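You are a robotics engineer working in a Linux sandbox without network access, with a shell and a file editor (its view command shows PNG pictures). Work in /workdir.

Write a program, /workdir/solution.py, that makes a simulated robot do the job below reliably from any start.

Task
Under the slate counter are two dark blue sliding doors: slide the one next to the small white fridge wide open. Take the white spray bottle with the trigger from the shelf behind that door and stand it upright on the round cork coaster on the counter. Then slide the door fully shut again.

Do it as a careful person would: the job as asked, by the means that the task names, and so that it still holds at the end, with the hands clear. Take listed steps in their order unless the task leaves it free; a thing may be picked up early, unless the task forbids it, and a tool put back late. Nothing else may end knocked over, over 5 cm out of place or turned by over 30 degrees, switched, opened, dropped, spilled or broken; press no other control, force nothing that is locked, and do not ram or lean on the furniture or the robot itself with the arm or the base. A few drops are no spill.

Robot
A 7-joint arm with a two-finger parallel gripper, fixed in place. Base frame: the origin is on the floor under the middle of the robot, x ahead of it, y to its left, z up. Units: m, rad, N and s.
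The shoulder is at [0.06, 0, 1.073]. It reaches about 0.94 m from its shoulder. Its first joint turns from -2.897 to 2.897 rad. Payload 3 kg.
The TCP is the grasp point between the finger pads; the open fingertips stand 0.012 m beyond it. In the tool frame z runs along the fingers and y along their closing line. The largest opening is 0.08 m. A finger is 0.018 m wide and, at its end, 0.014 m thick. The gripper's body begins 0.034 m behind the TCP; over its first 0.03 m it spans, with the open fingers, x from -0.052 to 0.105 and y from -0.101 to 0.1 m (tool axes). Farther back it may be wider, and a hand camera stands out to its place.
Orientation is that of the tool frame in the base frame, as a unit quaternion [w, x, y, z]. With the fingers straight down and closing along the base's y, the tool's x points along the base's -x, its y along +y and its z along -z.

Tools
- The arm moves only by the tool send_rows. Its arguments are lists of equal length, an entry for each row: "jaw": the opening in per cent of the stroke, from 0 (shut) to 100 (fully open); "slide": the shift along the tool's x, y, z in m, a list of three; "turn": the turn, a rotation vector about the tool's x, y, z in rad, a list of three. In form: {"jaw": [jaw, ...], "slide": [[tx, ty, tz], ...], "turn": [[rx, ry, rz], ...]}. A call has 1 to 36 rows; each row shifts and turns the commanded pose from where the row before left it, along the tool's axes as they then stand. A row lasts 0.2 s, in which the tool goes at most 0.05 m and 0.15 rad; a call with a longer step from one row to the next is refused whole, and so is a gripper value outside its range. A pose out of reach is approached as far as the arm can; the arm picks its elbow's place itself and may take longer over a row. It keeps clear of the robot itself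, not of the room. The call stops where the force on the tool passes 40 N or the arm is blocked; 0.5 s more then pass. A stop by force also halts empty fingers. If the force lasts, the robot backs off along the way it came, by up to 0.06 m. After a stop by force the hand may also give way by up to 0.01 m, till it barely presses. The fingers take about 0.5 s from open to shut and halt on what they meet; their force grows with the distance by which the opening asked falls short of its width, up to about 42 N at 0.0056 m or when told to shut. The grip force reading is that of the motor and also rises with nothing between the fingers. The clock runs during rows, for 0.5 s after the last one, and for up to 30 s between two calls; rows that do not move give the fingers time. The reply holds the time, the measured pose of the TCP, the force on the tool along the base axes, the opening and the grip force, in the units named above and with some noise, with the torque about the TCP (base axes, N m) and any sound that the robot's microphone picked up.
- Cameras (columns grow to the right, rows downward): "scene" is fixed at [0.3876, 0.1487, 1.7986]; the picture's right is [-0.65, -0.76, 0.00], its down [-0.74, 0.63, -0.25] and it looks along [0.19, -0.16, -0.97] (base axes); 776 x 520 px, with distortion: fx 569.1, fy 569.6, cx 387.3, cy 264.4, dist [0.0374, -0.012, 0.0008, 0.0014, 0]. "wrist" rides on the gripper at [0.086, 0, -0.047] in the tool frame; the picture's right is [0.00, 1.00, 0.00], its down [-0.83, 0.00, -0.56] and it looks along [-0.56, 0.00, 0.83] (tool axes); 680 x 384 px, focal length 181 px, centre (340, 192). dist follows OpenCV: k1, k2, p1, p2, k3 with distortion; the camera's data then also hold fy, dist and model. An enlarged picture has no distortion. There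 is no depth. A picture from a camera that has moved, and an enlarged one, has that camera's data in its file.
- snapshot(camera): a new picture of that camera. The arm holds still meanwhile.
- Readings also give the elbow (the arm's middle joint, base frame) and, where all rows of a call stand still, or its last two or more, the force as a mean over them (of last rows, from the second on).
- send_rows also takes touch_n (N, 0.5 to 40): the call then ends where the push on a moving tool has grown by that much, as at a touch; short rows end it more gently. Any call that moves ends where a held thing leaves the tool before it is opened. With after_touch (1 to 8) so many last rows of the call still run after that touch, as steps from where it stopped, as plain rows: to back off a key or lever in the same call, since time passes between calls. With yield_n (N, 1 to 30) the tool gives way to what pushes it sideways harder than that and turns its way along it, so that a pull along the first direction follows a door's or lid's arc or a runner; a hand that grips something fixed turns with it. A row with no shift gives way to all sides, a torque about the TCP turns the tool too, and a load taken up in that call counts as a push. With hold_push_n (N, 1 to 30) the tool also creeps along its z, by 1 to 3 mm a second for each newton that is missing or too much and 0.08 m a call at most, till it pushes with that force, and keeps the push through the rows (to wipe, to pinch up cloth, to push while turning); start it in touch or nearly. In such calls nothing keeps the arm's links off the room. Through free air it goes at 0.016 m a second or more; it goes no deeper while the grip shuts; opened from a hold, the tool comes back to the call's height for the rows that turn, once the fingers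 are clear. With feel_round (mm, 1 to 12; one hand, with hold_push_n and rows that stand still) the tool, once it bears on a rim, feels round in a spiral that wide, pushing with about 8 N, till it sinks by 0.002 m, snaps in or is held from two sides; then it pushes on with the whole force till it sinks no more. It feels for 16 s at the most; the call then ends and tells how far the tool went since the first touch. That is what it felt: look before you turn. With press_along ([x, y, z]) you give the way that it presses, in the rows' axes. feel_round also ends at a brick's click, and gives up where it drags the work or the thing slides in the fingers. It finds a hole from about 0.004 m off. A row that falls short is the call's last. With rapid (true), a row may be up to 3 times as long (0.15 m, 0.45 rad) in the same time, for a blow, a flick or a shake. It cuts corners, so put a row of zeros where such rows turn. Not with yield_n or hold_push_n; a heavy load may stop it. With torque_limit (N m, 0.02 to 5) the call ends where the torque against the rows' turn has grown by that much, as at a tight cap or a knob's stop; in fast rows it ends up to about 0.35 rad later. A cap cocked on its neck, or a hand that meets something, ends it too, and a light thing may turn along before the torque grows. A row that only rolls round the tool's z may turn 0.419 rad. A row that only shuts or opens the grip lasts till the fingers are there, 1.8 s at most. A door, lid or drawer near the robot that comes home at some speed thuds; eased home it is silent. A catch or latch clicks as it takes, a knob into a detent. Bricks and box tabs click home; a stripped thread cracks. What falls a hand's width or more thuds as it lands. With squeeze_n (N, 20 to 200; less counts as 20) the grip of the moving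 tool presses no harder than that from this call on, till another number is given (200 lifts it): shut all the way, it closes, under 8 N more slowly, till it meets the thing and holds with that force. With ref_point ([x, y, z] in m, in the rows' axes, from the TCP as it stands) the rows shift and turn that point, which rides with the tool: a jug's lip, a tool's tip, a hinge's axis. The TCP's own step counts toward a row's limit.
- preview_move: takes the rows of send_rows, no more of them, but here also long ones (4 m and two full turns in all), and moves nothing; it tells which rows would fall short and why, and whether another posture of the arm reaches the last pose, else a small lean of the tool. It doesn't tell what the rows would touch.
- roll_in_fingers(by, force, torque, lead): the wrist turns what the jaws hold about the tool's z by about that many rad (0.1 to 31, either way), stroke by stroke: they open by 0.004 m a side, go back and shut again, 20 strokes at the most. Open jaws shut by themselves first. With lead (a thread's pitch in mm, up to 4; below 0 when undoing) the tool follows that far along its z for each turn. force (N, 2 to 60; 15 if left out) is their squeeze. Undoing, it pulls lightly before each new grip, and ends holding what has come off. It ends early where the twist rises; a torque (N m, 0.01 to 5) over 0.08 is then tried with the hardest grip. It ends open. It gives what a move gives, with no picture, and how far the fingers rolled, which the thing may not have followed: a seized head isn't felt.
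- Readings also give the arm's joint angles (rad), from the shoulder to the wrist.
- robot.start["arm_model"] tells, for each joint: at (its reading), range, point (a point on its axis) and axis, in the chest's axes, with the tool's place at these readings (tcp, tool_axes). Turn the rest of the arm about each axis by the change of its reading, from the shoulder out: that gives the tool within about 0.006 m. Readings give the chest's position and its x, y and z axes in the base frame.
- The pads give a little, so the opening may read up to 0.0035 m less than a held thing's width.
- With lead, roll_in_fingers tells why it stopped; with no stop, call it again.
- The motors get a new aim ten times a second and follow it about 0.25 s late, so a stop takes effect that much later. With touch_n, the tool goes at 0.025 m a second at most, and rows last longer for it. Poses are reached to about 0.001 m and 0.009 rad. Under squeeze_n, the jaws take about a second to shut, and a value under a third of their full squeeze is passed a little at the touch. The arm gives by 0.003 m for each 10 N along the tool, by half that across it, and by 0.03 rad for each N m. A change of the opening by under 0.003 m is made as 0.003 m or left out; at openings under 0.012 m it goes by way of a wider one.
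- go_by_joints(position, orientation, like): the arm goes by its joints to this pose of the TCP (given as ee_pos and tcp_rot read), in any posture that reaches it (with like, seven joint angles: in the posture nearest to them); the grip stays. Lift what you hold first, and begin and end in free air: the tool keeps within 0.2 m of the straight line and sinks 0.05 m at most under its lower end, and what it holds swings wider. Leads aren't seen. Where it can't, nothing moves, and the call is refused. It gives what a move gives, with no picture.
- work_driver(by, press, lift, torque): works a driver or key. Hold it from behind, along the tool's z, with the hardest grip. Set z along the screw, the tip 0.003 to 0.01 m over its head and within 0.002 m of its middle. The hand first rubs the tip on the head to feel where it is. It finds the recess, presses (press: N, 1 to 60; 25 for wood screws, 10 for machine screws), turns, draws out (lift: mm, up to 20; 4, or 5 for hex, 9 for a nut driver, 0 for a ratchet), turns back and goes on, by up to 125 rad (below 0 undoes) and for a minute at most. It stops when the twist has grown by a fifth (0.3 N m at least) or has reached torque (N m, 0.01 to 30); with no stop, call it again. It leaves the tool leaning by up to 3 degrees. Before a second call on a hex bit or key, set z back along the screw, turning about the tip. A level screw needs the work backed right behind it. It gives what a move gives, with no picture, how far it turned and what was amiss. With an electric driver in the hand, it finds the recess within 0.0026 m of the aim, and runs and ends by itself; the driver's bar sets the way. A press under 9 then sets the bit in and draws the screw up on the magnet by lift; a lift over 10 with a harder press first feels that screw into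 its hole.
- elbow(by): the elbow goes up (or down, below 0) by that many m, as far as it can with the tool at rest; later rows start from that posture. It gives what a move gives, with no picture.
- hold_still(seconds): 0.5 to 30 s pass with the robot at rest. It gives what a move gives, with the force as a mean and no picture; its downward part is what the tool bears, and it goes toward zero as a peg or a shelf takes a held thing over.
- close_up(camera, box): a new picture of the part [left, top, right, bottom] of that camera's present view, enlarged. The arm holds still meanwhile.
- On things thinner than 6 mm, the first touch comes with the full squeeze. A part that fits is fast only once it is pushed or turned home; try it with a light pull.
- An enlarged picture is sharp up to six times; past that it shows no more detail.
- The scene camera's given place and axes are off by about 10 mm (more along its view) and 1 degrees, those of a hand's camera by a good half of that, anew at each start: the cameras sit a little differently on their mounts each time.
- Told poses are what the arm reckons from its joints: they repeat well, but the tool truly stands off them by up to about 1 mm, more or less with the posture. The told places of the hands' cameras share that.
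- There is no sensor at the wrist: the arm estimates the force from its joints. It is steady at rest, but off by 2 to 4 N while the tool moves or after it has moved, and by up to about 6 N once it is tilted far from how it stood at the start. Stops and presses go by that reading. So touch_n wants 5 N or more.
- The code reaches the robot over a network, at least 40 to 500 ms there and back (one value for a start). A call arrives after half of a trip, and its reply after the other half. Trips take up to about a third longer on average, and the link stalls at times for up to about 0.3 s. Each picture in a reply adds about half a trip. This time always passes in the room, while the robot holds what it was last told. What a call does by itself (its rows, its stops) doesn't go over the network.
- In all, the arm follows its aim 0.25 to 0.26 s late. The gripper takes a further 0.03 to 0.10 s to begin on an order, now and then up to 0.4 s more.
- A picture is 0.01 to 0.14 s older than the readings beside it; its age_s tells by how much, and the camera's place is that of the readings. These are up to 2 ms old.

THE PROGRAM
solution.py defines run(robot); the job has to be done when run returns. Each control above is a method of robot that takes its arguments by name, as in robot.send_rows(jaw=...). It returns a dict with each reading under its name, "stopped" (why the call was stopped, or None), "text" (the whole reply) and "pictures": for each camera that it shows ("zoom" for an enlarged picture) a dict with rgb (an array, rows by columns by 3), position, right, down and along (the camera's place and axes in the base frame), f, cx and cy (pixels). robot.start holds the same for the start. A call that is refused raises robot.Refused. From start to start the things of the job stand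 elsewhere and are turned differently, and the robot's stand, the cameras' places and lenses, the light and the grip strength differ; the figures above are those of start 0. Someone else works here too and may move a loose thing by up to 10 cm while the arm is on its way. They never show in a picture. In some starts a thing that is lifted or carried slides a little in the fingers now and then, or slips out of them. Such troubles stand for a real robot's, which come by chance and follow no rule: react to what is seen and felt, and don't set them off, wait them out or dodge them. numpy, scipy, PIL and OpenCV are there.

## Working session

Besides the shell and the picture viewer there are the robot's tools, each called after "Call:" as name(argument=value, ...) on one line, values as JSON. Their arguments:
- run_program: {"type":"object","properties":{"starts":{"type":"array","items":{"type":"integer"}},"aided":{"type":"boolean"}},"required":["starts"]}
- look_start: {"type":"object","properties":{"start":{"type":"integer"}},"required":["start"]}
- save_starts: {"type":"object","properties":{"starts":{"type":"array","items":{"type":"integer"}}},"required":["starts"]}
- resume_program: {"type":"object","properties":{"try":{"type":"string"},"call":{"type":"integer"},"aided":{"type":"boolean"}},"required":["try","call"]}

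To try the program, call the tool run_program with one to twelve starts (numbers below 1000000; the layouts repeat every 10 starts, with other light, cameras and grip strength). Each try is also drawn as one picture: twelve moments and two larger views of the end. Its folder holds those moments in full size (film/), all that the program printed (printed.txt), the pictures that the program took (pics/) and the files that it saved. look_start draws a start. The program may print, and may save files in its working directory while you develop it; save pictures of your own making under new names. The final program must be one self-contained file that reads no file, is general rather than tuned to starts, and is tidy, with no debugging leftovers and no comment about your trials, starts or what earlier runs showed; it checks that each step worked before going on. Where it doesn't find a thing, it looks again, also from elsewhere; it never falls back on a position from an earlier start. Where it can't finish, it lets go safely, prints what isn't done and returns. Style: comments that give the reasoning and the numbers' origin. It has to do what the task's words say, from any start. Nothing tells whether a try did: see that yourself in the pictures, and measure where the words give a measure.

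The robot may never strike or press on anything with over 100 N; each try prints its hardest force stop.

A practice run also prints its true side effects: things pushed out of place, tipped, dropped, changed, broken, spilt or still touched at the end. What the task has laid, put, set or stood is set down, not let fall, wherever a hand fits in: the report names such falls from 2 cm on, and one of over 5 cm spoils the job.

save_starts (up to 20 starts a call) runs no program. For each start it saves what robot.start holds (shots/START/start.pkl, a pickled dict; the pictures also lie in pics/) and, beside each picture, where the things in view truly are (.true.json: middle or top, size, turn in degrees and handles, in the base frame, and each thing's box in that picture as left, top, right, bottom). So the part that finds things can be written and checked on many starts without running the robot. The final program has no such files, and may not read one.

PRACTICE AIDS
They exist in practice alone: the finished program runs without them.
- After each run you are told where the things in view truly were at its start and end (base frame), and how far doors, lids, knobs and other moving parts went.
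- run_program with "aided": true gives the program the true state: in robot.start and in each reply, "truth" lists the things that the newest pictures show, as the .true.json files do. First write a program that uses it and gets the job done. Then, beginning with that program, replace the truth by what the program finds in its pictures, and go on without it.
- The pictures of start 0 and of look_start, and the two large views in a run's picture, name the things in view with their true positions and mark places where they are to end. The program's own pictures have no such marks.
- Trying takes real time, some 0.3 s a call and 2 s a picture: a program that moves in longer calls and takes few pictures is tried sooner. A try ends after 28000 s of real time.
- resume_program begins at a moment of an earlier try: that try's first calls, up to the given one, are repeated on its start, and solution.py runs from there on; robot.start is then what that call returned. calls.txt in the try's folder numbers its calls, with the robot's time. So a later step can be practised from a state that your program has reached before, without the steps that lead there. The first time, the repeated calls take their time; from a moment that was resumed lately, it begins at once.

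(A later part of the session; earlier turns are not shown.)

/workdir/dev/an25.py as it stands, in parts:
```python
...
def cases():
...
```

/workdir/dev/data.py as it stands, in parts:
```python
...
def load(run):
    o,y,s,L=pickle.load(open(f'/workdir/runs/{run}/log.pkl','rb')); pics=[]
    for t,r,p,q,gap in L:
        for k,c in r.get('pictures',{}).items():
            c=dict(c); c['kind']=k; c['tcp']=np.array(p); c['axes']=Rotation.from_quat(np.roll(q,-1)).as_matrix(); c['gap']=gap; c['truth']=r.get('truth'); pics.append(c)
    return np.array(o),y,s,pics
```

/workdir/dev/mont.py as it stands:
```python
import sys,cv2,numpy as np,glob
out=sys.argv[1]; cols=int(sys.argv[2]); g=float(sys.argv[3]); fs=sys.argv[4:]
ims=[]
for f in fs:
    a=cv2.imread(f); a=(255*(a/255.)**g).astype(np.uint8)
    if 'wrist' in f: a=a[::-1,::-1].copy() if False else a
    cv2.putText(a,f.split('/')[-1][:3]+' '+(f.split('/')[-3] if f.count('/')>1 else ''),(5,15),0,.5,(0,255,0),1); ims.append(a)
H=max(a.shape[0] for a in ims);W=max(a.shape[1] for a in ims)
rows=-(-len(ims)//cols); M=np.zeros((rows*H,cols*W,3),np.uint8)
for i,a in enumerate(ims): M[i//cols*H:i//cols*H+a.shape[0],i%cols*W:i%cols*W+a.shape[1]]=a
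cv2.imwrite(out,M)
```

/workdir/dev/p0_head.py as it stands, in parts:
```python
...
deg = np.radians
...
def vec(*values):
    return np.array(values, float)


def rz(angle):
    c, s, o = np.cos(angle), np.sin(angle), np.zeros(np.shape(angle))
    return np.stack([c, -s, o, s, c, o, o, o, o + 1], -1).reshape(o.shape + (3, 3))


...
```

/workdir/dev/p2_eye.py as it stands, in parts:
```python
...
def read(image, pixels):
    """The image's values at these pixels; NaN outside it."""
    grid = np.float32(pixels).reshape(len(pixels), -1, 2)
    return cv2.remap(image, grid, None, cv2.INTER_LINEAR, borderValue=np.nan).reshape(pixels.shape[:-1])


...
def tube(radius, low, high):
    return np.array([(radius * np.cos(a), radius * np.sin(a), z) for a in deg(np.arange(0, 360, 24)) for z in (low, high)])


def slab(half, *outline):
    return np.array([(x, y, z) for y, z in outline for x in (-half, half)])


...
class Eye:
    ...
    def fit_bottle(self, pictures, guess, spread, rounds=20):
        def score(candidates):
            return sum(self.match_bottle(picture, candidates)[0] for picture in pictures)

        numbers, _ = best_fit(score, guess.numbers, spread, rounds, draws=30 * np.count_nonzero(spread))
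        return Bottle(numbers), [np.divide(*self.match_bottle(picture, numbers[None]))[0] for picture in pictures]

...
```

```bash
cd /workdir; cat > dev/sum.py <<'EOF'
import sys,re,glob,numpy as np
np.set_printoptions(precision=0,suppress=True,linewidth=200)
num=lambda s:np.array([float(x) for x in re.findall(r'-?\d+\.?\d*(?:e-?\d+)?',s)])
for r in sorted(glob.glob('/workdir/runs/%s_*'%sys.argv[1])):
    T=open(r+'/trace.txt').read().split('\n')
    g=lambda k:[l for l in T if l.strip().startswith(k)]
    sv=[num(l.split(']')[0]).min() for l in g('survey')]; ap=[num(l.split(']')[0])[-1] for l in g('approach')]
    he=[num(l)[0] for l in g('held')]; sl=[num(l)[-1]*1e3 for l in g('held')]
    cs=[(l.split()[1],num(l)) for l in g('coaster')]
    mv=[l for l in T if ' cl ' in l]
    cl=min(num(l.split(' cl ')[1])[0] for l in mv); sk=min(num(l.split(' cl ')[1])[1] for l in mv)
    F=max(np.linalg.norm(num(l.split(' F ')[1].split(']')[0])) for l in mv)
    tl=max([num(l.split('tilt')[1])[0] for l in g('BOTTLE')] or [-1])
    out='%-8s sv %s ap %.2f held %.2f slid %.0f cl %.3f sl %.2f F %.0f tilt %d '%(r.split('_')[1],' '.join('%.2f'%x for x in sv),min(ap or [9]),min(he or [9]),min(sl or [0]),cl,sk,F,tl)
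    out+=' '.join('%s %.2f'%(k[:2],v[0]) for k,v in cs)
    if g('COASTER') and g('BOTTLE') and cs:
        c=num(g('COASTER')[-1])[:2]; b=num(g('BOTTLE')[-1]); t=np.radians(b[3]); f=b[:2]-0.0025*np.array([-np.sin(t),np.cos(t)])
        w=[v for k,v in cs if k=='wrist']; u=[v for k,v in cs if k=='under']
        if w and u: out+=' | est %s foot %s seen %s'%((w[-1][1:3]-c)*1e3,(f-c)*1e3,(u[-1][4:6]-u[-1][1:3])*1e3)
    print(re.sub(r'\.([ \]])',r'\1',out), 'REF' if g('REFUSED') else '', [l.split('sound')[-1][:60] for l in T if 'sound' in l or 'hear' in l] or '')
EOF
python dev/sum.py 014
```

```text
start41  sv 0.70 0.80 ap 0.73 held 0.66 slid -1 cl 0.009 sl 0.02 F 10 tilt 1 sc 1.00 wr 1.00 ho 0.00 un 0.23 | est [ -9 -12] foot [ -7 -17] seen [ 5 -6]  ['123 send_ro 165.9 [-0.0075 -0.0004  0.5597] F [ 4.2  0.8 -0.']
start43  sv 0.85 0.87 0.81 ap 0.80 held 0.87 slid -3 cl 0.015 sl -0.02 F 12 tilt 10 sc 0.98 wr 0.99 ho 0.00 un 0.22 | est [ 2 -0] foot [ 8 -1] seen [ 7 -2]  ['141 send_ro 206.0 [-0.0078 -0.0009  0.616 ] F [-1.1 -3.7  1.']
start44  sv 0.91 0.86 ap 0.88 held 0.83 slid -0 cl 0.020 sl 0.04 F 10 tilt 3 sc 0.95 wr 0.99 ho 0.00 un 0.32 | est [-24   5] foot [-12   4] seen [14 -7]  ['103 send_ro 139.3 [-0.0076  0.0001  0.6152] F [2.7 0.4 0.6] ']
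start45  sv 0.91 0.88 0.81 ap 0.84 held 0.79 slid -9 cl 0.011 sl 0.01 F 12 tilt 10 sc 1.00 wr 0.58 ho 0.00 un 0.22 | est [-11  16] foot [-5 15] seen [ 7 -1] REF ['141 send_ro 236.3 [-0.0091 -0.      0.6156] F [-0.5  2.9  4.']
start46  sv 0.63 0.71 ap 0.71 held 0.86 slid -8 cl 0.023 sl 0.05 F 14 tilt 12 sc 0.97 wr 0.99 ho 0.00 un 0.22 | est [-38  15] foot [-30  12] seen [ 8 -4]  ['127 send_ro 209.8 [-0.0004  0.0006  0.6157] F [ 1.   1.5 -0.']
start47  sv 0.60 0.67 ap 0.65 held 0.74 slid -5 cl 0.014 sl 0.01 F 13 tilt 15 sc 0.97 wr 1.00 ho 0.00 un 0.33 | est [-9 23] foot [ 0 20] seen [15 -7]  ['111 send_ro 165.8 [-0.0101 -0.      0.6153] F [ 1.2  2.7 -2.']
start48  sv 0.56 0.72 ap 0.69 held 0.57 slid -2 cl 0.013 sl 0.05 F 11 tilt 2 sc 1.00 wr 0.99 ho 0.00 un 0.27 | est [-12 -31] foot [ -7 -32] seen [11 -2]  ['134 send_ro 214.8 [-0.0078 -0.0008  0.6157] F [ 0.4 -0.4  0.']
start49  sv 0.41 0.61 ap 0.49 held 0.79 slid -1 cl 0.025 sl 0.01 F 15 tilt 1 sc 0.95 wr 0.99 ho 0.00 un 0.19 | est [-36  13] foot [-34  12] seen [ 2 -3]  ['112 send_ro 167.3 [-0.0077 -0.0002  0.6145] F [-4.5  3.3 -4.']
start52  sv 0.51 0.67 ap 0.63 held 0.73 slid -5 cl 0.016 sl 0.07 F 12 tilt 2 sc 0.98 wr 1.00 ho 0.00 un 0.27 | est [ 3 -2] foot [ 7 -7] seen [ 8 -8]  ['105 send_ro 158.8 [-0.0116 -0.0007  0.6147] F [-5.2  3.7  1.']
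start53  sv 0.48 0.68 0.66 ap 0.63 held 0.73 slid -10 cl 0.010 sl -0.00 F 12 tilt 11 sc 1.00 wr 0.98 ho 0.00 un 0.26 | est [-17  19] foot [-7 18] seen [10 -3]  ['143 send_ro 204.6 [-0.009  -0.0004  0.6157] F [-0.8  1.   2.']
```

```bash
cd /workdir; python - <<'EOF'
import pickle,glob
for r in sorted(glob.glob('runs/014_*'))[:4]:
    L=pickle.load(open(r+'/log.pkl','rb'))[3]
    print(r,[l for x in L for l in x[1].get('text','').split('\n') if 'sound' in l or 'hear' in l])
EOF
grep -B2 -A2 REFUSED runs/014_start45/trace.txt | cut -c1-260; for r in 46 47; do echo == $r; sed 's/ q \[[^]]*\]//; s/ off [0-9.]*//' runs/014_start$r/trace.txt | cut -c1-120 | awk '/coaster scene/&&!s{s=1} s{print} /survey/&&s{exit}' | grep -v snapshot; done;  sed 's/ q \[[^]]*\]//; s/ off [0-9.]*//' runs/014_start46/trace.txt | tail -12 | cut -c1-200
```

```text
runs/014_start41 ['heard: thud']
runs/014_start43 ['heard: thud']
runs/014_start44 ['heard: thud']
runs/014_start45 ['heard: thud']
118 go_by_j 198.2 [0.0171 0.4277 1.1226] F [1.3 0.5 0.2] gap 0.02 q [ 0.08  0.13  0.34  2.06 -1.79  0.91 -0.27] cl 0.171 sl 0.97 off 0.01  
119 go_by_j 200.5 [0.1075 0.584  1.0891] F [3.3 0.1 1.8] gap 0.02 q [ 0.73  0.65 -0.19  1.47 -1.7   1.05  0.4 ] cl 0.130 sl 1.01 off 0.00  
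REFUSED go_by_joints was refused: it found no way there; nothing moved
120 go_by_j 203.0 [-0.0225  0.7411  1.0383] F [3.  2.5 1.1] gap 0.02 q [ 0.85  0.64  0.02  1.46 -1.36  1.16  0.28] cl 0.130 sl 1.00 off 0.05  
121 go_by_j 204.3 [-0.1368  0.7985  0.886 ] F [3.2 2.1 0.5] gap 0.02 q [ 0.97  0.83  0.09  1.48 -1.29  1.26  0.19] cl 0.131 sl 0.90 off 0.02  
== 46
   coaster scene 0.97 [0.134 0.276 0.916]
65 go_by_j 107.9 [-0.0687  0.0535  0.6785] F [-3.4 -1.6 -8.5] gap 0.03 cl 0.057 sl 0.56  
        BOTTLE [-0.0657  0.0516  0.624 ] yaw -47.2 tilt 2 [0.49 0.76] rel [ 0.003  -0.0019 -0.0545]
66 go_by_j 109.9 [-0.2026 -0.0124  0.7377] F [-5.2 -0.6 -9.9] gap 0.03 cl 0.081 sl 0.72  
        BOTTLE [-0.2004 -0.0155  0.683 ] yaw -92.2 tilt 2 [0.55 0.82] rel [ 0.0022 -0.0031 -0.0547]
67 go_by_j 112.1 [-0.3083 -0.1441  0.7717] F [-5.7  0.5 -8.8] gap 0.03 cl 0.055 sl 0.80  
        BOTTLE [-0.3081 -0.1465  0.714 ] yaw -131.2 tilt 1 [0.58 0.85] rel [ 0.0002 -0.0024 -0.0577]
68 go_by_j 113.6 [-0.4445 -0.2555  0.8446] F [-4.3  0.8 -8.2] gap 0.03 cl 0.126 sl 0.89  
        BOTTLE [-0.4437 -0.2574  0.787 ] yaw 190.8 tilt 2 [0.65 0.92] rel [ 0.0008 -0.0019 -0.0576]
69 go_by_j 114.8 [-0.4731 -0.2794  0.8741] F [-4.3  1.5 -9.5] gap 0.03 cl 0.122 sl 0.92  
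        BOTTLE [-0.4723 -0.2812  0.816 ] yaw 184.8 tilt 2 [0.68 0.95] rel [ 0.0008 -0.0018 -0.0581]
70 go_by_j 117.5 [-0.2925 -0.2954  1.0581] F [-5.7  0.4 -8.6] gap 0.03 cl 0.081 sl 1.09  
        BOTTLE [-0.291  -0.2969  1.001 ] yaw 213.8 tilt 2 [0.86 1.14] rel [ 0.0015 -0.0015 -0.0571]
71 go_by_j 119.5 [-0.0327 -0.0391  1.1656] F [-5.  -1.3 -9. ] gap 0.03 cl 0.073 sl 1.18  
        BOTTLE [-0.0311 -0.0392  1.108 ] yaw -94.2 tilt 2 [0.97 1.24] rel [ 0.0016 -0.     -0.0576]
72 go_by_j 121.5 [0.0048 0.0661 1.1627] F [-5.4 -2.6 -8.6] gap 0.03 cl 0.116 sl 1.12  
        BOTTLE [0.0069 0.0717 1.105 ] yaw -80.2 tilt 7 [0.97 1.24] rel [ 0.0021  0.0056 -0.0577]
73 go_by_j 123.2 [0.0794 0.3434 1.1721] F [-3.4 -0.5 -9. ] gap 0.03 cl 0.091 sl 1.10  
        BOTTLE [0.0828 0.3437 1.114 ] yaw -29.2 tilt 1 [0.98 1.25] rel [ 0.0033  0.0003 -0.0581]
74 go_by_j 124.4 [0.0209 0.5535 1.1764] F [-1.6 -0.7 -7.6] gap 0.03 cl 0.054 sl 0.99  
        BOTTLE [0.0131 0.5577 1.118 ] yaw -6.2 tilt 12 [0.98 1.26] rel [-0.0078  0.0041 -0.0584]
        BOTTLE [0.0223 0.5557 1.116 ] yaw -6.2 tilt 2 [0.98 1.25] rel [ 0.0014  0.0021 -0.0604]
   held 0.94 [ 0.0228  0.5526  1.1692  0.0222  0.0902 -0.1112] [ 0.0018 -0.0009 -0.0072]
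   coaster wrist 0.99 [0.142 0.288 0.916]
76 go_by_j 126.9 [0.1117 0.3871 1.1845] F [-2.7 -0.7 -8. ] gap 0.03 cl 0.101 sl 0.87  
        BOTTLE [0.1161 0.3866 1.123 ] yaw -16.2 tilt 2 [0.99 1.26] rel [ 0.0044 -0.0005 -0.0615]
77 go_by_j 128.8 [0.1403 0.2906 1.1723] F [-1.5  0.3 -9.1] gap 0.03 cl 0.124 sl 0.84  
        BOTTLE [0.1458 0.2881 1.111 ] yaw -21.2 tilt 4 [0.97 1.25] rel [ 0.0055 -0.0025 -0.0613]
   held 0.87 [ 0.1427  0.2887  1.1641 -0.0403 -0.01   -0.3866] [ 0.0024 -0.0019 -0.0082]
   coaster hover 0.0 [0.318 0.234 0.916]
79 send_ro 132.1 [0.1389 0.2892 1.1327] F [-2.7 -0.9 -7.6] gap 0.03 cl 0.127 sl 0.85 {'touch_n': 8}  
        BOTTLE [0.1444 0.2895 1.072 ] yaw -21.2 tilt 2 [0.94 1.21] rel [ 0.0055  0.0002 -0.0607]
   held 0.86 [ 0.1413  0.288   1.1246  0.0016  0.     -0.3837] [ 0.0024 -0.0012 -0.0081]
81 send_ro 134.1 [0.1401 0.2892 1.1252] F [-2.6 -1.  -8.2] gap 0.03 cl 0.128 sl 0.85 {'touch_n': 8}  
        BOTTLE [0.1458 0.2895 1.064 ] yaw -21.2 tilt 2 [0.93 1.2 ] rel [ 0.0057  0.0003 -0.0612]
82 send_ro 136.8 [0.1403 0.2893 1.1127] F [-3.4 -1.5 -5.2] gap 0.03 cl 0.116 sl 0.84 {'touch_n': 6} stopped in row 10: t
        BOTTLE [0.1458 0.2895 1.052 ] yaw -21.2 tilt 2 [0.92 1.19] rel [ 0.0055  0.0002 -0.0607]
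   held 0.86 [ 0.1421  0.2883  1.1044  0.009   0.0091 -0.3732] [ 0.0019 -0.0009 -0.0083]
84 send_ro 139.4 [0.1402 0.2893 1.1127] F [-3.7 -1.3 -1.6] gap 0.04 cl 0.116 sl 0.84 {}  
        BOTTLE [0.1508 0.2874 1.051 ] yaw -21.2 tilt 0 [0.92 1.19] rel [ 0.0106 -0.0019 -0.0617]
85 send_ro 141.0 [0.1401 0.289  1.1025] F [-3.2 -1.3 -0.9] gap 0.04 cl 0.107 sl 0.84 {'touch_n': 8}  
86 send_ro 142.8 [0.1401 0.289  1.1026] F [-3.2 -1.3 -0.9] gap 0.07 cl 0.107 sl 0.84 {}  
87 send_ro 145.5 [0.0886 0.3191 1.1035] F [-3.5  0.2 -0.1] gap 0.07 cl 0.105 sl 0.87 {}  
88 go_by_j 146.6 [0.0678 0.3312 1.1119] F [-3.2  0.9 -0.1] gap 0.07 cl 0.096 sl 0.86  
89 go_by_j 148.0 [0.0197 0.3588 1.1121] F [-2.3 -0.  -1.3] gap 0.07 cl 0.069 sl 0.94  
90 go_by_j 149.8 [-0.0153  0.3241  1.1083] F [-0.9 -0.9 -0.2] gap 0.07 cl 0.113 sl 0.72  
91 go_by_j 150.8 [-0.0254  0.3178  1.105 ] F [-0.4 -0.7 -0.1] gap 0.07 cl 0.119 sl 0.70  
93 go_by_j 152.8 [-0.0122  0.3594  1.1053] F [-0.8 -0.7  0.8] gap 0.07 cl 0.100 sl 0.87  
   survey [0.71 0.79] [ 0.1537  0.2821  1.1036  0.      0.     -0.3479]
== 47
   coaster scene 0.97 [0.174 0.264 0.916]
59 go_by_j 86.0 [-0.1037  0.1285  0.6858] F [  1.9  -0.8 -11.8] gap 0.03 cl 0.125 sl 0.60  
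        BOTTLE [-0.0983  0.1264  0.631 ] yaw -43.2 tilt 2 [0.5  0.77] rel [ 0.0054 -0.0021 -0.0548]
60 go_by_j 87.7 [-0.1826  0.1562  0.8104] F [  2.3  -0.3 -10.5] gap 0.03 cl 0.072 sl 0.85  
        BOTTLE [-0.1793  0.1516  0.756 ] yaw -85.2 tilt 2 [0.62 0.89] rel [ 0.0034 -0.0046 -0.0544]
61 go_by_j 88.9 [-0.2089  0.1644  0.8724] F [ 1.6  0.4 -9.1] gap 0.03 cl 0.056 sl 0.85  
        BOTTLE [-0.2072  0.1597  0.818 ] yaw 259.8 tilt 2 [0.68 0.95] rel [ 0.0017 -0.0047 -0.0544]
62 go_by_j 90.8 [-0.2672  0.3334  1.1186] F [ 0.5 -0.  -9.9] gap 0.03 cl 0.074 sl 0.73  
        BOTTLE [-0.2637  0.3289  1.064 ] yaw -83.2 tilt 2 [0.93 1.2 ] rel [ 0.0035 -0.0045 -0.0546]
63 go_by_j 91.8 [-0.2923  0.3526  1.1489] F [  1.1   0.5 -10.6] gap 0.03 cl 0.067 sl 0.72  
        BOTTLE [-0.2886  0.348   1.094 ] yaw -80.2 tilt 2 [0.96 1.23] rel [ 0.0037 -0.0046 -0.0549]
64 go_by_j 93.6 [-0.0948  0.4391  1.151 ] F [  0.4  -1.1 -10.9] gap 0.03 cl 0.102 sl 0.86  
        BOTTLE [-0.0893  0.4373  1.096 ] yaw -43.2 tilt 2 [0.96 1.23] rel [ 0.0055 -0.0018 -0.055 ]
65 go_by_j 94.8 [-0.0137  0.5034  1.1691] F [  1.1   0.2 -11.4] gap 0.03 cl 0.126 sl 0.98  
        BOTTLE [-0.0081  0.5041  1.115 ] yaw -24.2 tilt 2 [0.98 1.25] rel [ 0.0056  0.0007 -0.0541]
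66 go_by_j 97.0 [0.0603 0.5429 1.1755] F [  2.3   0.5 -10.8] gap 0.03 cl 0.152 sl 0.71  
        BOTTLE [0.066  0.5448 1.121 ] yaw -5.2 tilt 2 [0.98 1.26] rel [ 0.0057  0.0019 -0.0545]
   held 0.88 [ 0.0622  0.5422  1.1746  0.0108  0.0068 -0.0918] [ 0.0019 -0.0008 -0.0009]
   coaster wrist 1.0 [0.174 0.246 0.916]
68 go_by_j 99.8 [0.1733 0.2475 1.1658] F [  2.    0.2 -12.2] gap 0.03 cl 0.117 sl 0.78  
        BOTTLE [0.185  0.2364 1.11  ] yaw -37.2 tilt 15 [0.97 1.25] rel [ 0.0118 -0.011  -0.0558]
        BOTTLE [0.1701 0.2505 1.107 ] yaw -36.2 tilt 10 [0.97 1.25] rel [-0.0032  0.003  -0.0588]
   held 0.89 [ 0.1728  0.2456  1.1611 -0.0677  0.006  -0.6498] [-0.0005 -0.0019 -0.0047]
   coaster hover 0.0 [0.096 0.404 0.916]
70 send_ro 103.2 [0.1739 0.2475 1.1303] F [ 0.1  0.4 -9.8] gap 0.03 cl 0.118 sl 0.79 {'touch_n': 8}  
        BOTTLE [0.1761 0.2504 1.071 ] yaw -36.2 tilt 5 [0.93 1.21] rel [ 0.0022  0.003  -0.0593]
   held 0.89 [ 0.1745  0.2456  1.125   0.0767  0.077  -0.6461] [ 0.0006 -0.0019 -0.0053]
72 send_ro 105.4 [0.1729 0.2492 1.1225] F [  2.2  -0.1 -10.4] gap 0.03 cl 0.118 sl 0.70 {'touch_n': 8}  
        BOTTLE [0.1801 0.2474 1.064 ] yaw -36.2 tilt 2 [0.93 1.2 ] rel [ 0.0072 -0.0017 -0.0585]
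73 send_ro 108.0 [0.1738 0.2485 1.1105] F [ 2.  -0.2 -7.3] gap 0.03 cl 0.106 sl 0.69 {'touch_n': 6} stopped in row 9: th
        BOTTLE [0.1801 0.2464 1.052 ] yaw -36.2 tilt 2 [0.92 1.19] rel [ 0.0063 -0.002  -0.0585]
   held 0.89 [ 0.1746  0.2461  1.1055  0.0045  0.0014 -0.6462] [ 0.0008 -0.0023 -0.005 ]
75 send_ro 110.3 [0.1731 0.2486 1.1108] F [ 1.6  0.9 -2.9] gap 0.04 cl 0.105 sl 0.69 {}  
        BOTTLE [0.1851 0.2454 1.051 ] yaw -35.2 tilt 0 [0.92 1.19] rel [ 0.012  -0.0031 -0.0598]
76 send_ro 111.6 [0.1733 0.2488 1.1025] F [ 2.2  1.6 -2.5] gap 0.04 cl 0.097 sl 0.69 {'touch_n': 8}  
77 send_ro 113.3 [0.1724 0.2482 1.1025] F [ 1.3 -0.  -3.2] gap 0.06 cl 0.098 sl 0.69 {}  
78 send_ro 115.9 [0.1313 0.2905 1.1022] F [ 1.7 -0.  -3.2] gap 0.06 cl 0.098 sl 0.76 {}  
79 go_by_j 117.0 [0.1154 0.3045 1.1054] F [ 1.3 -0.4 -4. ] gap 0.06 cl 0.120 sl 0.81  
80 go_by_j 118.3 [0.0392 0.3813 1.1062] F [ 1.6 -0.7 -3.6] gap 0.06 cl 0.121 sl 0.91  
81 go_by_j 119.2 [0.0204 0.3997 1.1059] F [ 1.7  1.  -2.8] gap 0.06 cl 0.116 sl 0.94  
82 go_by_j 121.0 [0.0544 0.353  1.1257] F [-0.1  0.3 -3.8] gap 0.06 cl 0.161 sl 0.59  
83 go_by_j 122.6 [0.0065 0.2749 1.1043] F [ 2.6  0.9 -3.4] gap 0.06 cl 0.175 sl 0.28  
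85 go_by_j 124.6 [0.0203 0.3182 1.1046] F [ 0.9 -0.2 -2.3] gap 0.06 cl 0.173 sl 0.72  
   survey [0.67 0.71] [ 0.1866  0.2428  1.1043  0.      0.     -0.6154]
121 send_ro 199.5 [-0.0043  0.2744  0.6153] F [ 1.9  7.8 -0.4] gap 0.01 cl 0.092 sl 0.37 {}  
122 send_ro 201.3 [-0.0035  0.2047  0.6155] F [ 2.4  6.5 -0.9] gap 0.01 cl 0.073 sl 0.28 {}  
123 send_ro 203.1 [-0.0024  0.1357  0.6156] F [ 5.2  8.4 -0.6] gap 0.01 cl 0.091 sl 0.19 {}  
124 go_by_j 204.2 [-0.0024  0.1352  0.6156] F [-0.7  1.4 -0.4] gap 0.01 cl 0.091 sl 0.23  
125 send_ro 206.0 [-0.0016  0.0698  0.6156] F [-0.8  7.8  0.7] gap 0.01 cl 0.106 sl 0.16 {}  
126 send_ro 207.6 [-0.0006  0.0149  0.6155] F [ 0.1  6.3 -0.2] gap 0.01 cl 0.079 sl 0.10 {}  
127 send_ro 209.8 [-0.0004  0.0006  0.6157] F [ 1.   1.5 -0.7] gap 0.01 cl 0.074 sl 0.09 {'touch_n': 10} stopped in row 7: the force on the tool changed by as much as was asked; the commanded pose now
128 send_ro 211.2 [-0.0004  0.0006  0.6157] F [ 1.4  1.4 -0.4] gap 0.01 cl 0.073 sl 0.09 {'touch_n': 10} stopped in row 3: the force on the tool changed by as much as was asked; the commanded pose now
129 go_by_j 212.3 [-0.0004  0.0006  0.6157] F [-0.4  1.3 -0.7] gap 0.01 cl 0.074 sl 0.08  
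130 send_ro 214.1 [-0.0006  0.0009  0.6157] F [-0.9  1.5 -1.1] gap 0.02 cl 0.074 sl 0.08 {}  
131 send_ro 215.9 [-0.0469  0.0008  0.6162] F [-0.6  0.6 -0.5] gap 0.02 cl 0.117 sl 0.11 {}  
132 snapshot
```

```bash
cd /workdir; cat > dev/an27.py <<'EOF'
import sys,glob,pickle,re,numpy as np
exec(open('/workdir/dev/p0_head.py').read())
np.set_printoptions(precision=0,suppress=True,linewidth=200)
num=lambda s:np.array([float(x) for x in re.findall(r'-?\d+\.?\d*(?:e-?\d+)?',s)])
for r in sorted(glob.glob('/workdir/runs/%s_*'%sys.argv[1])):
    o,y,s,L=pickle.load(open(r+'/log.pkl','rb')); room=lambda p:(np.array(p)-o)@rz(y)
    t=[t for t in s['truth'] if 'shelf cupboard' in t['name']][0]; v=np.array(t['axis']); ty=np.arctan2(-v[0],v[1])
    last={t['name']:t for x in L for t in x[1].get('truth') or []}
    c=room(last['cork coaster']['centre']); b=last['desengordurante bottle']; tr=deg(b['yaw']+90)-y; f=room(b['centre'])-rz(tr)@vec(0,.0025,0)
    T=open(r+'/trace.txt').read().split('\n'); w=[num(l) for l in T if 'coaster wrist' in l]
    H=[room(x[2]) for x in L if 0.011<x[4]<0.013]
    k=int(np.argmax([h[1] for h in H])); k2=max(i for i,h in enumerate(H) if h[1]>0.535)
    print(r.split('_')[1],'yaw err %.2f'%np.degrees(y-ty),'handle',room(t['handles'][0])[:2]*1e3,'| u open',np.array([H[0][0],H[k][0]])*1e3,'shut',np.array([H[k2][0],H[-1][0]])*1e3,'| coaster est',(w[-1][1:3]-c[:2])*1e3,'foot-est (fwd,left)',((f-[*w[-1][1:3],0])@rz(tr))[:2]*1e3,'total %.0f'%(np.linalg.norm((f-c)[:2])*1e3))
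EOF
python dev/an27.py 014; sed 's/ q \[[^]]*\]//; s/ off [0-9.]*//' runs/014_start46/trace.txt | grep -v BOTTLE | awk '/gap 0.01/' | cut -c1-100
```

```text
start41 yaw err 0.06 handle [-1. -2.] | u open [-8. -8.] shut [-8. -8.] | coaster est [ 2. -1.] foot-est (fwd,left) [ 4. -4.] total 8
start43 yaw err -0.12 handle [ 1. -0.] | u open [-8. -8.] shut [-8. -8.] | coaster est [ 2. -0.] foot-est (fwd,left) [6. 1.] total 8
start44 yaw err -0.12 handle [0. 0.] | u open [-8. -9.] shut [-8. -8.] | coaster est [ 2. -7.] foot-est (fwd,left) [12.  2.] total 16
start45 yaw err 0.15 handle [-1. -0.] | u open [-9. -7.] shut [-8. -9.] | coaster est [ 3. -3.] foot-est (fwd,left) [4. 5.] total 10
start46 yaw err -0.85 handle [2. 0.] | u open [-8. -8.] shut [-8. -0.] | coaster est [-4. -2.] foot-est (fwd,left) [8. 0.] total 6
start47 yaw err 0.19 handle [-1.  0.] | u open [-9. -7.] shut [ -8. -10.] | coaster est [ 2. -4.] foot-est (fwd,left) [9. 3.] total 14
start48 yaw err -0.04 handle [-0. -1.] | u open [-8. -8.] shut [-8. -8.] | coaster est [ 3. -1.] foot-est (fwd,left) [5. 1.] total 8
start49 yaw err -0.05 handle [-0. -0.] | u open [-8. -8.] shut [-8. -8.] | coaster est [ 4. -2.] foot-est (fwd,left) [ 2. -1.] total 6
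start52 yaw err 0.36 handle [-1. -2.] | u open [-8. -5.] shut [ -8. -12.] | coaster est [ 3. -2.] foot-est (fwd,left) [ 6. -2.] total 10
start53 yaw err 0.00 handle [-1. -0.] | u open [-8. -8.] shut [-9. -9.] | coaster est [ 1. -4.] foot-est (fwd,left) [9. 5.] total 12
24 send_ro 45.8 [-0.0078  0.0005  0.6153] F [-1.7  1.1 -0.9] gap 0.01 cl 0.083 sl 0.08 {}  
25 go_by_j 46.9 [-0.0078  0.0005  0.6154] F [-1.8  1.6 -0.7] gap 0.01 cl 0.083 sl 0.12  
26 send_ro 48.7 [-0.0085  0.0658  0.6152] F [-1.3 -8.1  2. ] gap 0.01 cl 0.109 sl 0.19 {}  
27 go_by_j 49.8 [-0.0085  0.0661  0.6152] F [-1.6 -0.3  1.1] gap 0.01 cl 0.111 sl 0.24  
28 send_ro 51.6 [-0.0097  0.1309  0.6153] F [-2.3 -8.   1.1] gap 0.01 cl 0.088 sl 0.29 {}  
29 send_ro 53.4 [-0.0107  0.2007  0.6155] F [-6.9 -8.4  1. ] gap 0.01 cl 0.081 sl 0.33 {}  
30 send_ro 55.2 [-0.0116  0.2711  0.6153] F [-7.  -7.5  4.8] gap 0.01 cl 0.081 sl 0.35 {}  
31 send_ro 57.0 [-0.0126  0.3408  0.6152] F [-6.4 -8.9  5.9] gap 0.01 cl 0.099 sl 0.35 {}  
32 send_ro 58.8 [-0.0136  0.4114  0.6154] F [-8.9 -7.8  7.8] gap 0.01 cl 0.096 sl 0.33 {}  
33 send_ro 60.6 [-0.0146  0.4826  0.6151] F [-5.2 -7.2  6.5] gap 0.01 cl 0.087 sl 0.28 {}  
34 send_ro 62.0 [-0.0154  0.525   0.6152] F [-6.7 -7.7  7.1] gap 0.01 cl 0.087 sl 0.23 {}  
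35 send_ro 64.1 [-0.0156  0.5404  0.6152] F [-6.2 -4.   5.9] gap 0.01 cl 0.088 sl 0.20 {'touch_n': 1
36 send_ro 65.4 [-0.0156  0.5404  0.6152] F [-5.6 -3.6  5.3] gap 0.01 cl 0.088 sl 0.20 {'touch_n': 1
37 go_by_j 66.5 [-0.0156  0.5404  0.6152] F [-1.5 -0.9  0.8] gap 0.01 cl 0.088 sl 0.21  
114 send_ro 189.1 [-0.0081  0.5405  0.6154] F [0.8 0.  0.7] gap 0.01 cl 0.069 sl 0.34 {}  
115 send_ro 190.8 [-0.0074  0.4743  0.6152] F [3.9 9.  0.7] gap 0.01 cl 0.068 sl 0.42 {}  
116 go_by_j 192.0 [-0.0073  0.4741  0.6152] F [0.5 2.1 0.9] gap 0.01 cl 0.068 sl 0.41  
117 send_ro 193.8 [-0.0063  0.4077  0.6154] F [ 3.8  8.  -0.6] gap 0.01 cl 0.083 sl 0.45 {}  
118 go_by_j 194.9 [-0.0062  0.4075  0.6154] F [-0.2  0.6 -0.5] gap 0.01 cl 0.082 sl 0.43  
119 send_ro 196.7 [-0.0055  0.341   0.6154] F [ 2.9  7.4 -0.6] gap 0.01 cl 0.127 sl 0.44 {}  
120 go_by_j 197.7 [-0.0055  0.341   0.6154] F [-0.3  1.1 -0.5] gap 0.01 cl 0.120 sl 0.43  
121 send_ro 199.5 [-0.0043  0.2744  0.6153] F [ 1.9  7.8 -0.4] gap 0.01 cl 0.092 sl 0.37 {}  
122 send_ro 201.3 [-0.0035  0.2047  0.6155] F [ 2.4  6.5 -0.9] gap 0.01 cl 0.073 sl 0.28 {}  
123 send_ro 203.1 [-0.0024  0.1357  0.6156] F [ 5.2  8.4 -0.6] gap 0.01 cl 0.091 sl 0.19 {}  
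124 go_by_j 204.2 [-0.0024  0.1352  0.6156] F [-0.7  1.4 -0.4] gap 0.01 cl 0.091 sl 0.23  
125 send_ro 206.0 [-0.0016  0.0698  0.6156] F [-0.8  7.8  0.7] gap 0.01 cl 0.106 sl 0.16 {}  
126 send_ro 207.6 [-0.0006  0.0149  0.6155] F [ 0.1  6.3 -0.2] gap 0.01 cl 0.079 sl 0.10 {}  
127 send_ro 209.8 [-0.0004  0.0006  0.6157] F [ 1.   1.5 -0.7] gap 0.01 cl 0.074 sl 0.09 {'touch_n':
128 send_ro 211.2 [-0.0004  0.0006  0.6157] F [ 1.4  1.4 -0.4] gap 0.01 cl 0.073 sl 0.09 {'touch_n':
129 go_by_j 212.3 [-0.0004  0.0006  0.6157] F [-0.4  1.3 -0.7] gap 0.01 cl 0.074 sl 0.08  
```

```bash
cd /workdir; cat > dev/an28.py <<'EOF'
exec(open('/workdir/dev/an25.py').read().split("if __name__")[0])
C=[c for c in cases() if c[0]>'013' or c[0] in ('011_start0','012_start2','012_start6','012_start9','012_start10')]
def model(cr=0.0158,nx=0.0077,ny=0.0579,tx=0.0048,hx=0.0106,z0=0.2086):
    global TEAL_PARTS,HEAD
    TEAL_PARTS=[tube(cr,z0,0.2247),tube(0.0102,0.2247,0.245),slab(tx,(0.0315,0.252),(0.0395,0.252),(0.0395,0.222),(0.0468,0.222)),slab(tx,(0.0395,0.2015),(0.0445,0.2015),(0.0395,0.222),(0.0468,0.222)),slab(nx,(0.0445,0.2523),(0.0445,0.2673),(ny,0.2523),(ny,0.2673))]
    HEAD=slab(hx,(-0.03,0.269),(0.0444,0.269),(0.0444,0.2494),(0.0147,0.2386),(-0.035,0.2386))
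for k in eval(sys.argv[1]):
    model(**k); E=[];Q=[]
    for r,e,pic,tb,R,pl,tilt,w in C:
        bt,q=e.fit_bottle([pic],tb,[.002,.002,.002,.04,.04,.04],rounds=14); Q+=q
        E.append(np.r_[(bt.neck-tb.neck)@R*1e3,((bt.foot-tb.foot)@R*1e3)[:2]])
    print(k,len(E),'q %.3f'%np.mean(Q),np.median(E,0),np.std(E,0),flush=True)
EOF
python dev/an28.py "[{}]" ; (python dev/an28.py "[dict(cr=.0162),dict(nx=.0072),dict(ny=.0574),dict(z0=.2080)]" > /tmp/a1 & python dev/an28.py "[dict(hx=.011),dict(tx=.0055),dict(cr=.0162,hx=.011),dict(hx=.0102)]" > /tmp/a2; wait); cat /tmp/a1 /tmp/a2
```

```text
{} 35 q 0.828 [-0.4 -0.2  0.1 -4.9  0.7] [1.5 1.7 0.9 4.1 4.9]
{'cr': 0.0162} 35 q 0.822 [ 0.2 -0.4 -0.  -3.4  0.1] [1.5 1.7 0.9 4.3 5.2]
{'nx': 0.0072} 35 q 0.832 [-0.1 -0.2  0.  -4.4  0.3] [1.6 1.7 0.9 4.5 5. ]
{'ny': 0.0574} 35 q 0.828 [-0.2 -0.2  0.  -4.5  0.3] [1.5 1.7 0.9 4.6 5. ]
{'z0': 0.208} 35 q 0.825 [-0.1 -0.2  0.1 -4.2  0.1] [1.5 1.7 0.9 4.1 4.9]
{'hx': 0.011} 35 q 0.833 [-0.4 -0.  -0.  -6.4  1.2] [1.6 1.7 0.9 4.5 5.2]
{'tx': 0.0055} 35 q 0.817 [ 0.1 -0.2  0.1 -2.9  0.5] [1.6 1.7 0.9 4.5 4.9]
{'cr': 0.0162, 'hx': 0.011} 35 q 0.827 [ 0.2 -0.3 -0.2 -5.1  0.2] [1.5 1.7 0.9 4.3 5.2]
{'hx': 0.0102} 35 q 0.822 [-0.3 -0.1  0.1 -2.7 -0.2] [1.6 1.7 1.  4.3 5.2]
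```

```bash
cd /workdir; (python dev/an28.py "[dict(cr=.0161,tx=.0052,nx=.0073,hx=.0104)]" > /tmp/a1 & python dev/an28.py "[dict(cr=.0161,tx=.005,nx=.0072,hx=.0102)]" > /tmp/a2; wait); cat /tmp/a1 /tmp/a2; python dev/mont.py dev/m.png 3 0.8 $(grep -B1 "coaster wrist" -B3 runs/014_start45/trace.txt | grep snapshot | awk '{printf "runs/014_start45/pics/%03d_wrist.png ", $1}') $(ls runs/014_start45/pics/*wrist.png | tail -9 | head -5)
```

```text
{'cr': 0.0161, 'tx': 0.0052, 'nx': 0.0073, 'hx': 0.0104} 35 q 0.818 [ 0.5 -0.2  0.  -1.7 -0.7] [1.5 1.7 0.9 4.3 4.9]
{'cr': 0.0161, 'tx': 0.005, 'nx': 0.0072, 'hx': 0.0102} 35 q 0.820 [ 0.6 -0.2  0.1 -1.3 -0.6] [1.5 1.7 0.9 4.3 5. ][ WARN:0@0.006] global loadsave.cpp:275 findDecoder imread_('runs/014_start45/pics/095_wrist.png'): can't open/read file: check file path/integrity
Traceback (most recent call last):
  File "/workdir/dev/mont.py", line 5, in <module>
    a=cv2.imread(f); a=(255*(a/255.)**g).astype(np.uint8)
                             ~^~~~~
TypeError: unsupported operand type(s) for /: 'NoneType' and 'float'
```

View /workdir/dev/m.png

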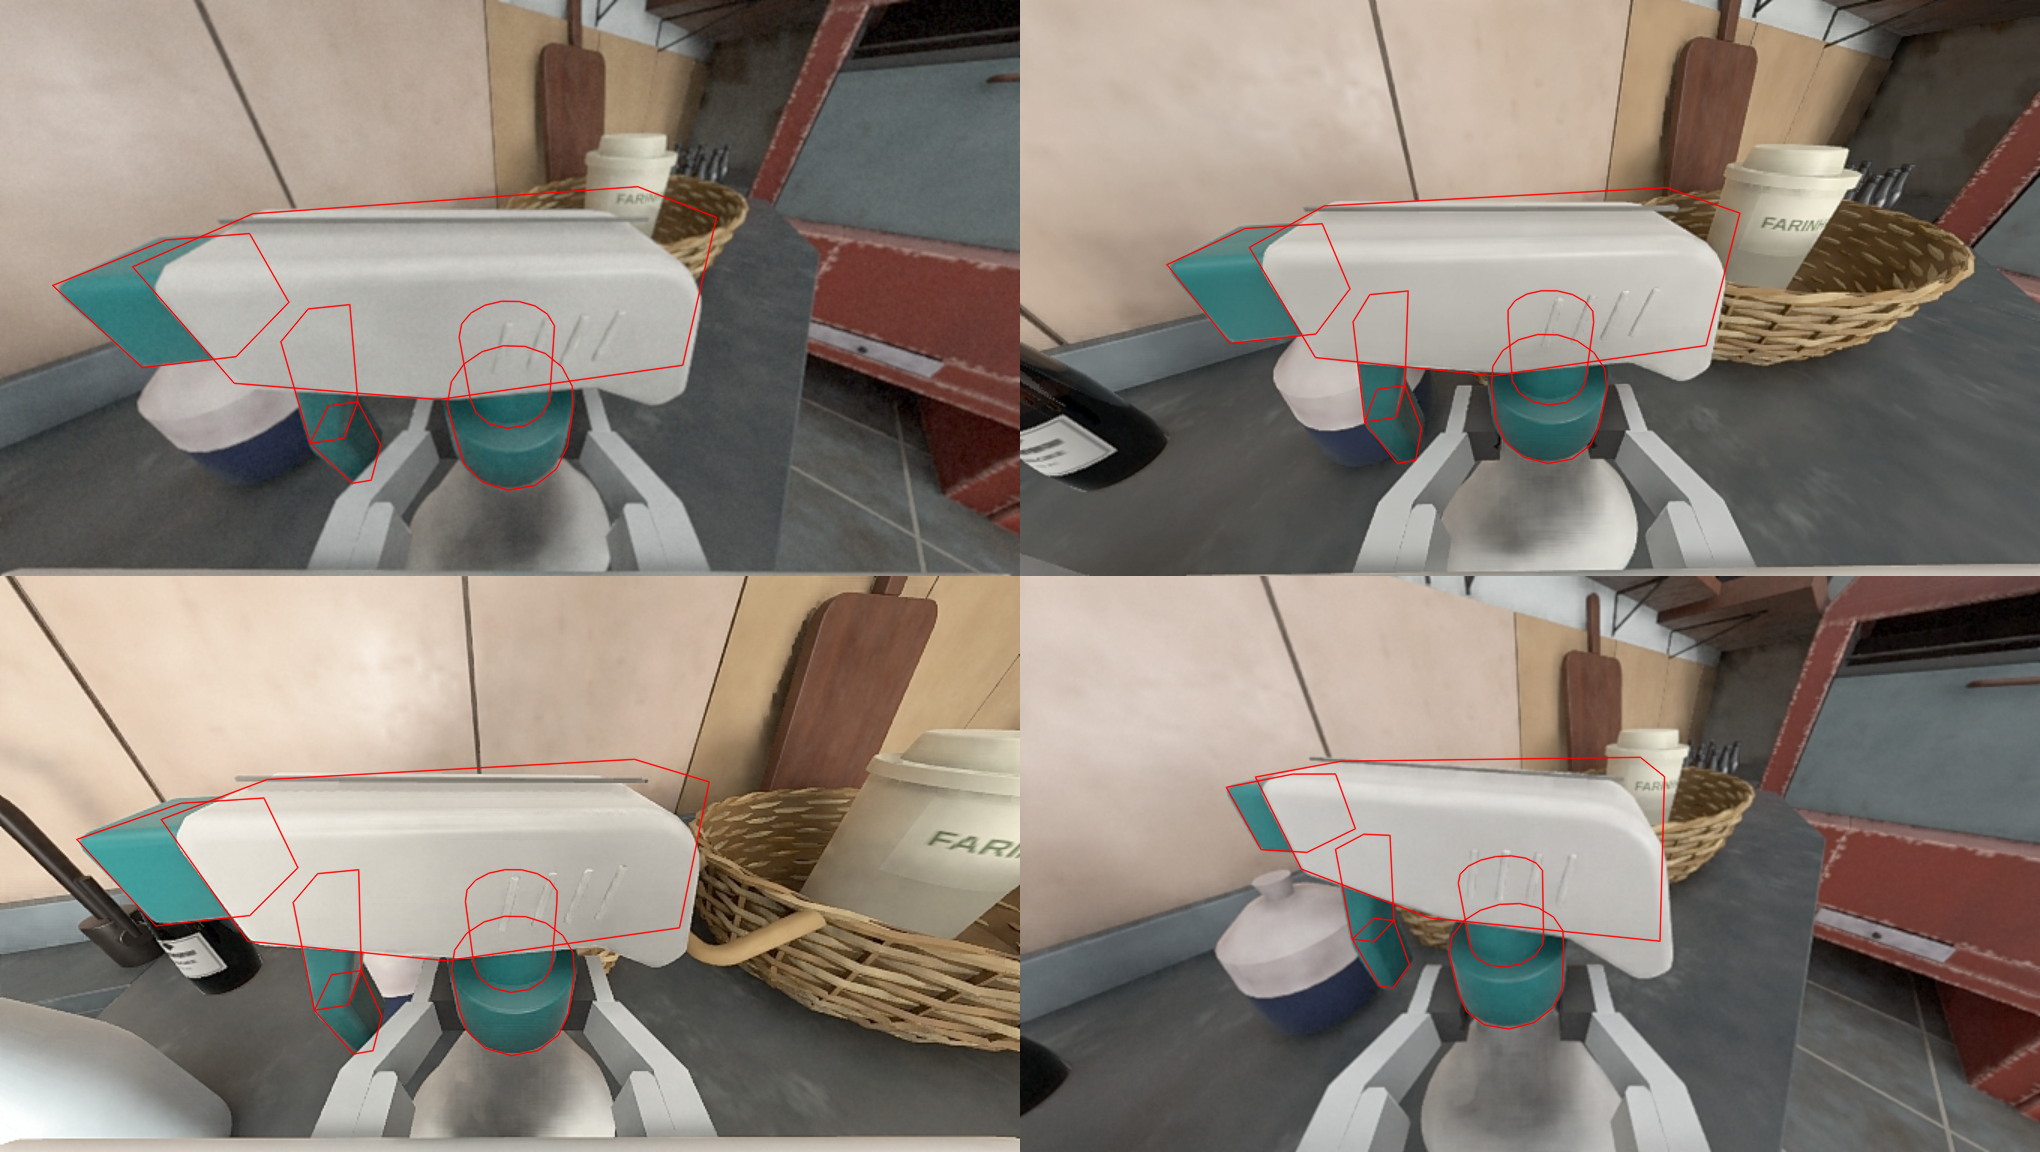

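```bash
cd /workdir; python dev/mont.py dev/m.png 3 0.8 $(ls runs/014_start45/pics/*wrist.png | tail -9 | head -6)
```

```text
(no output)
```

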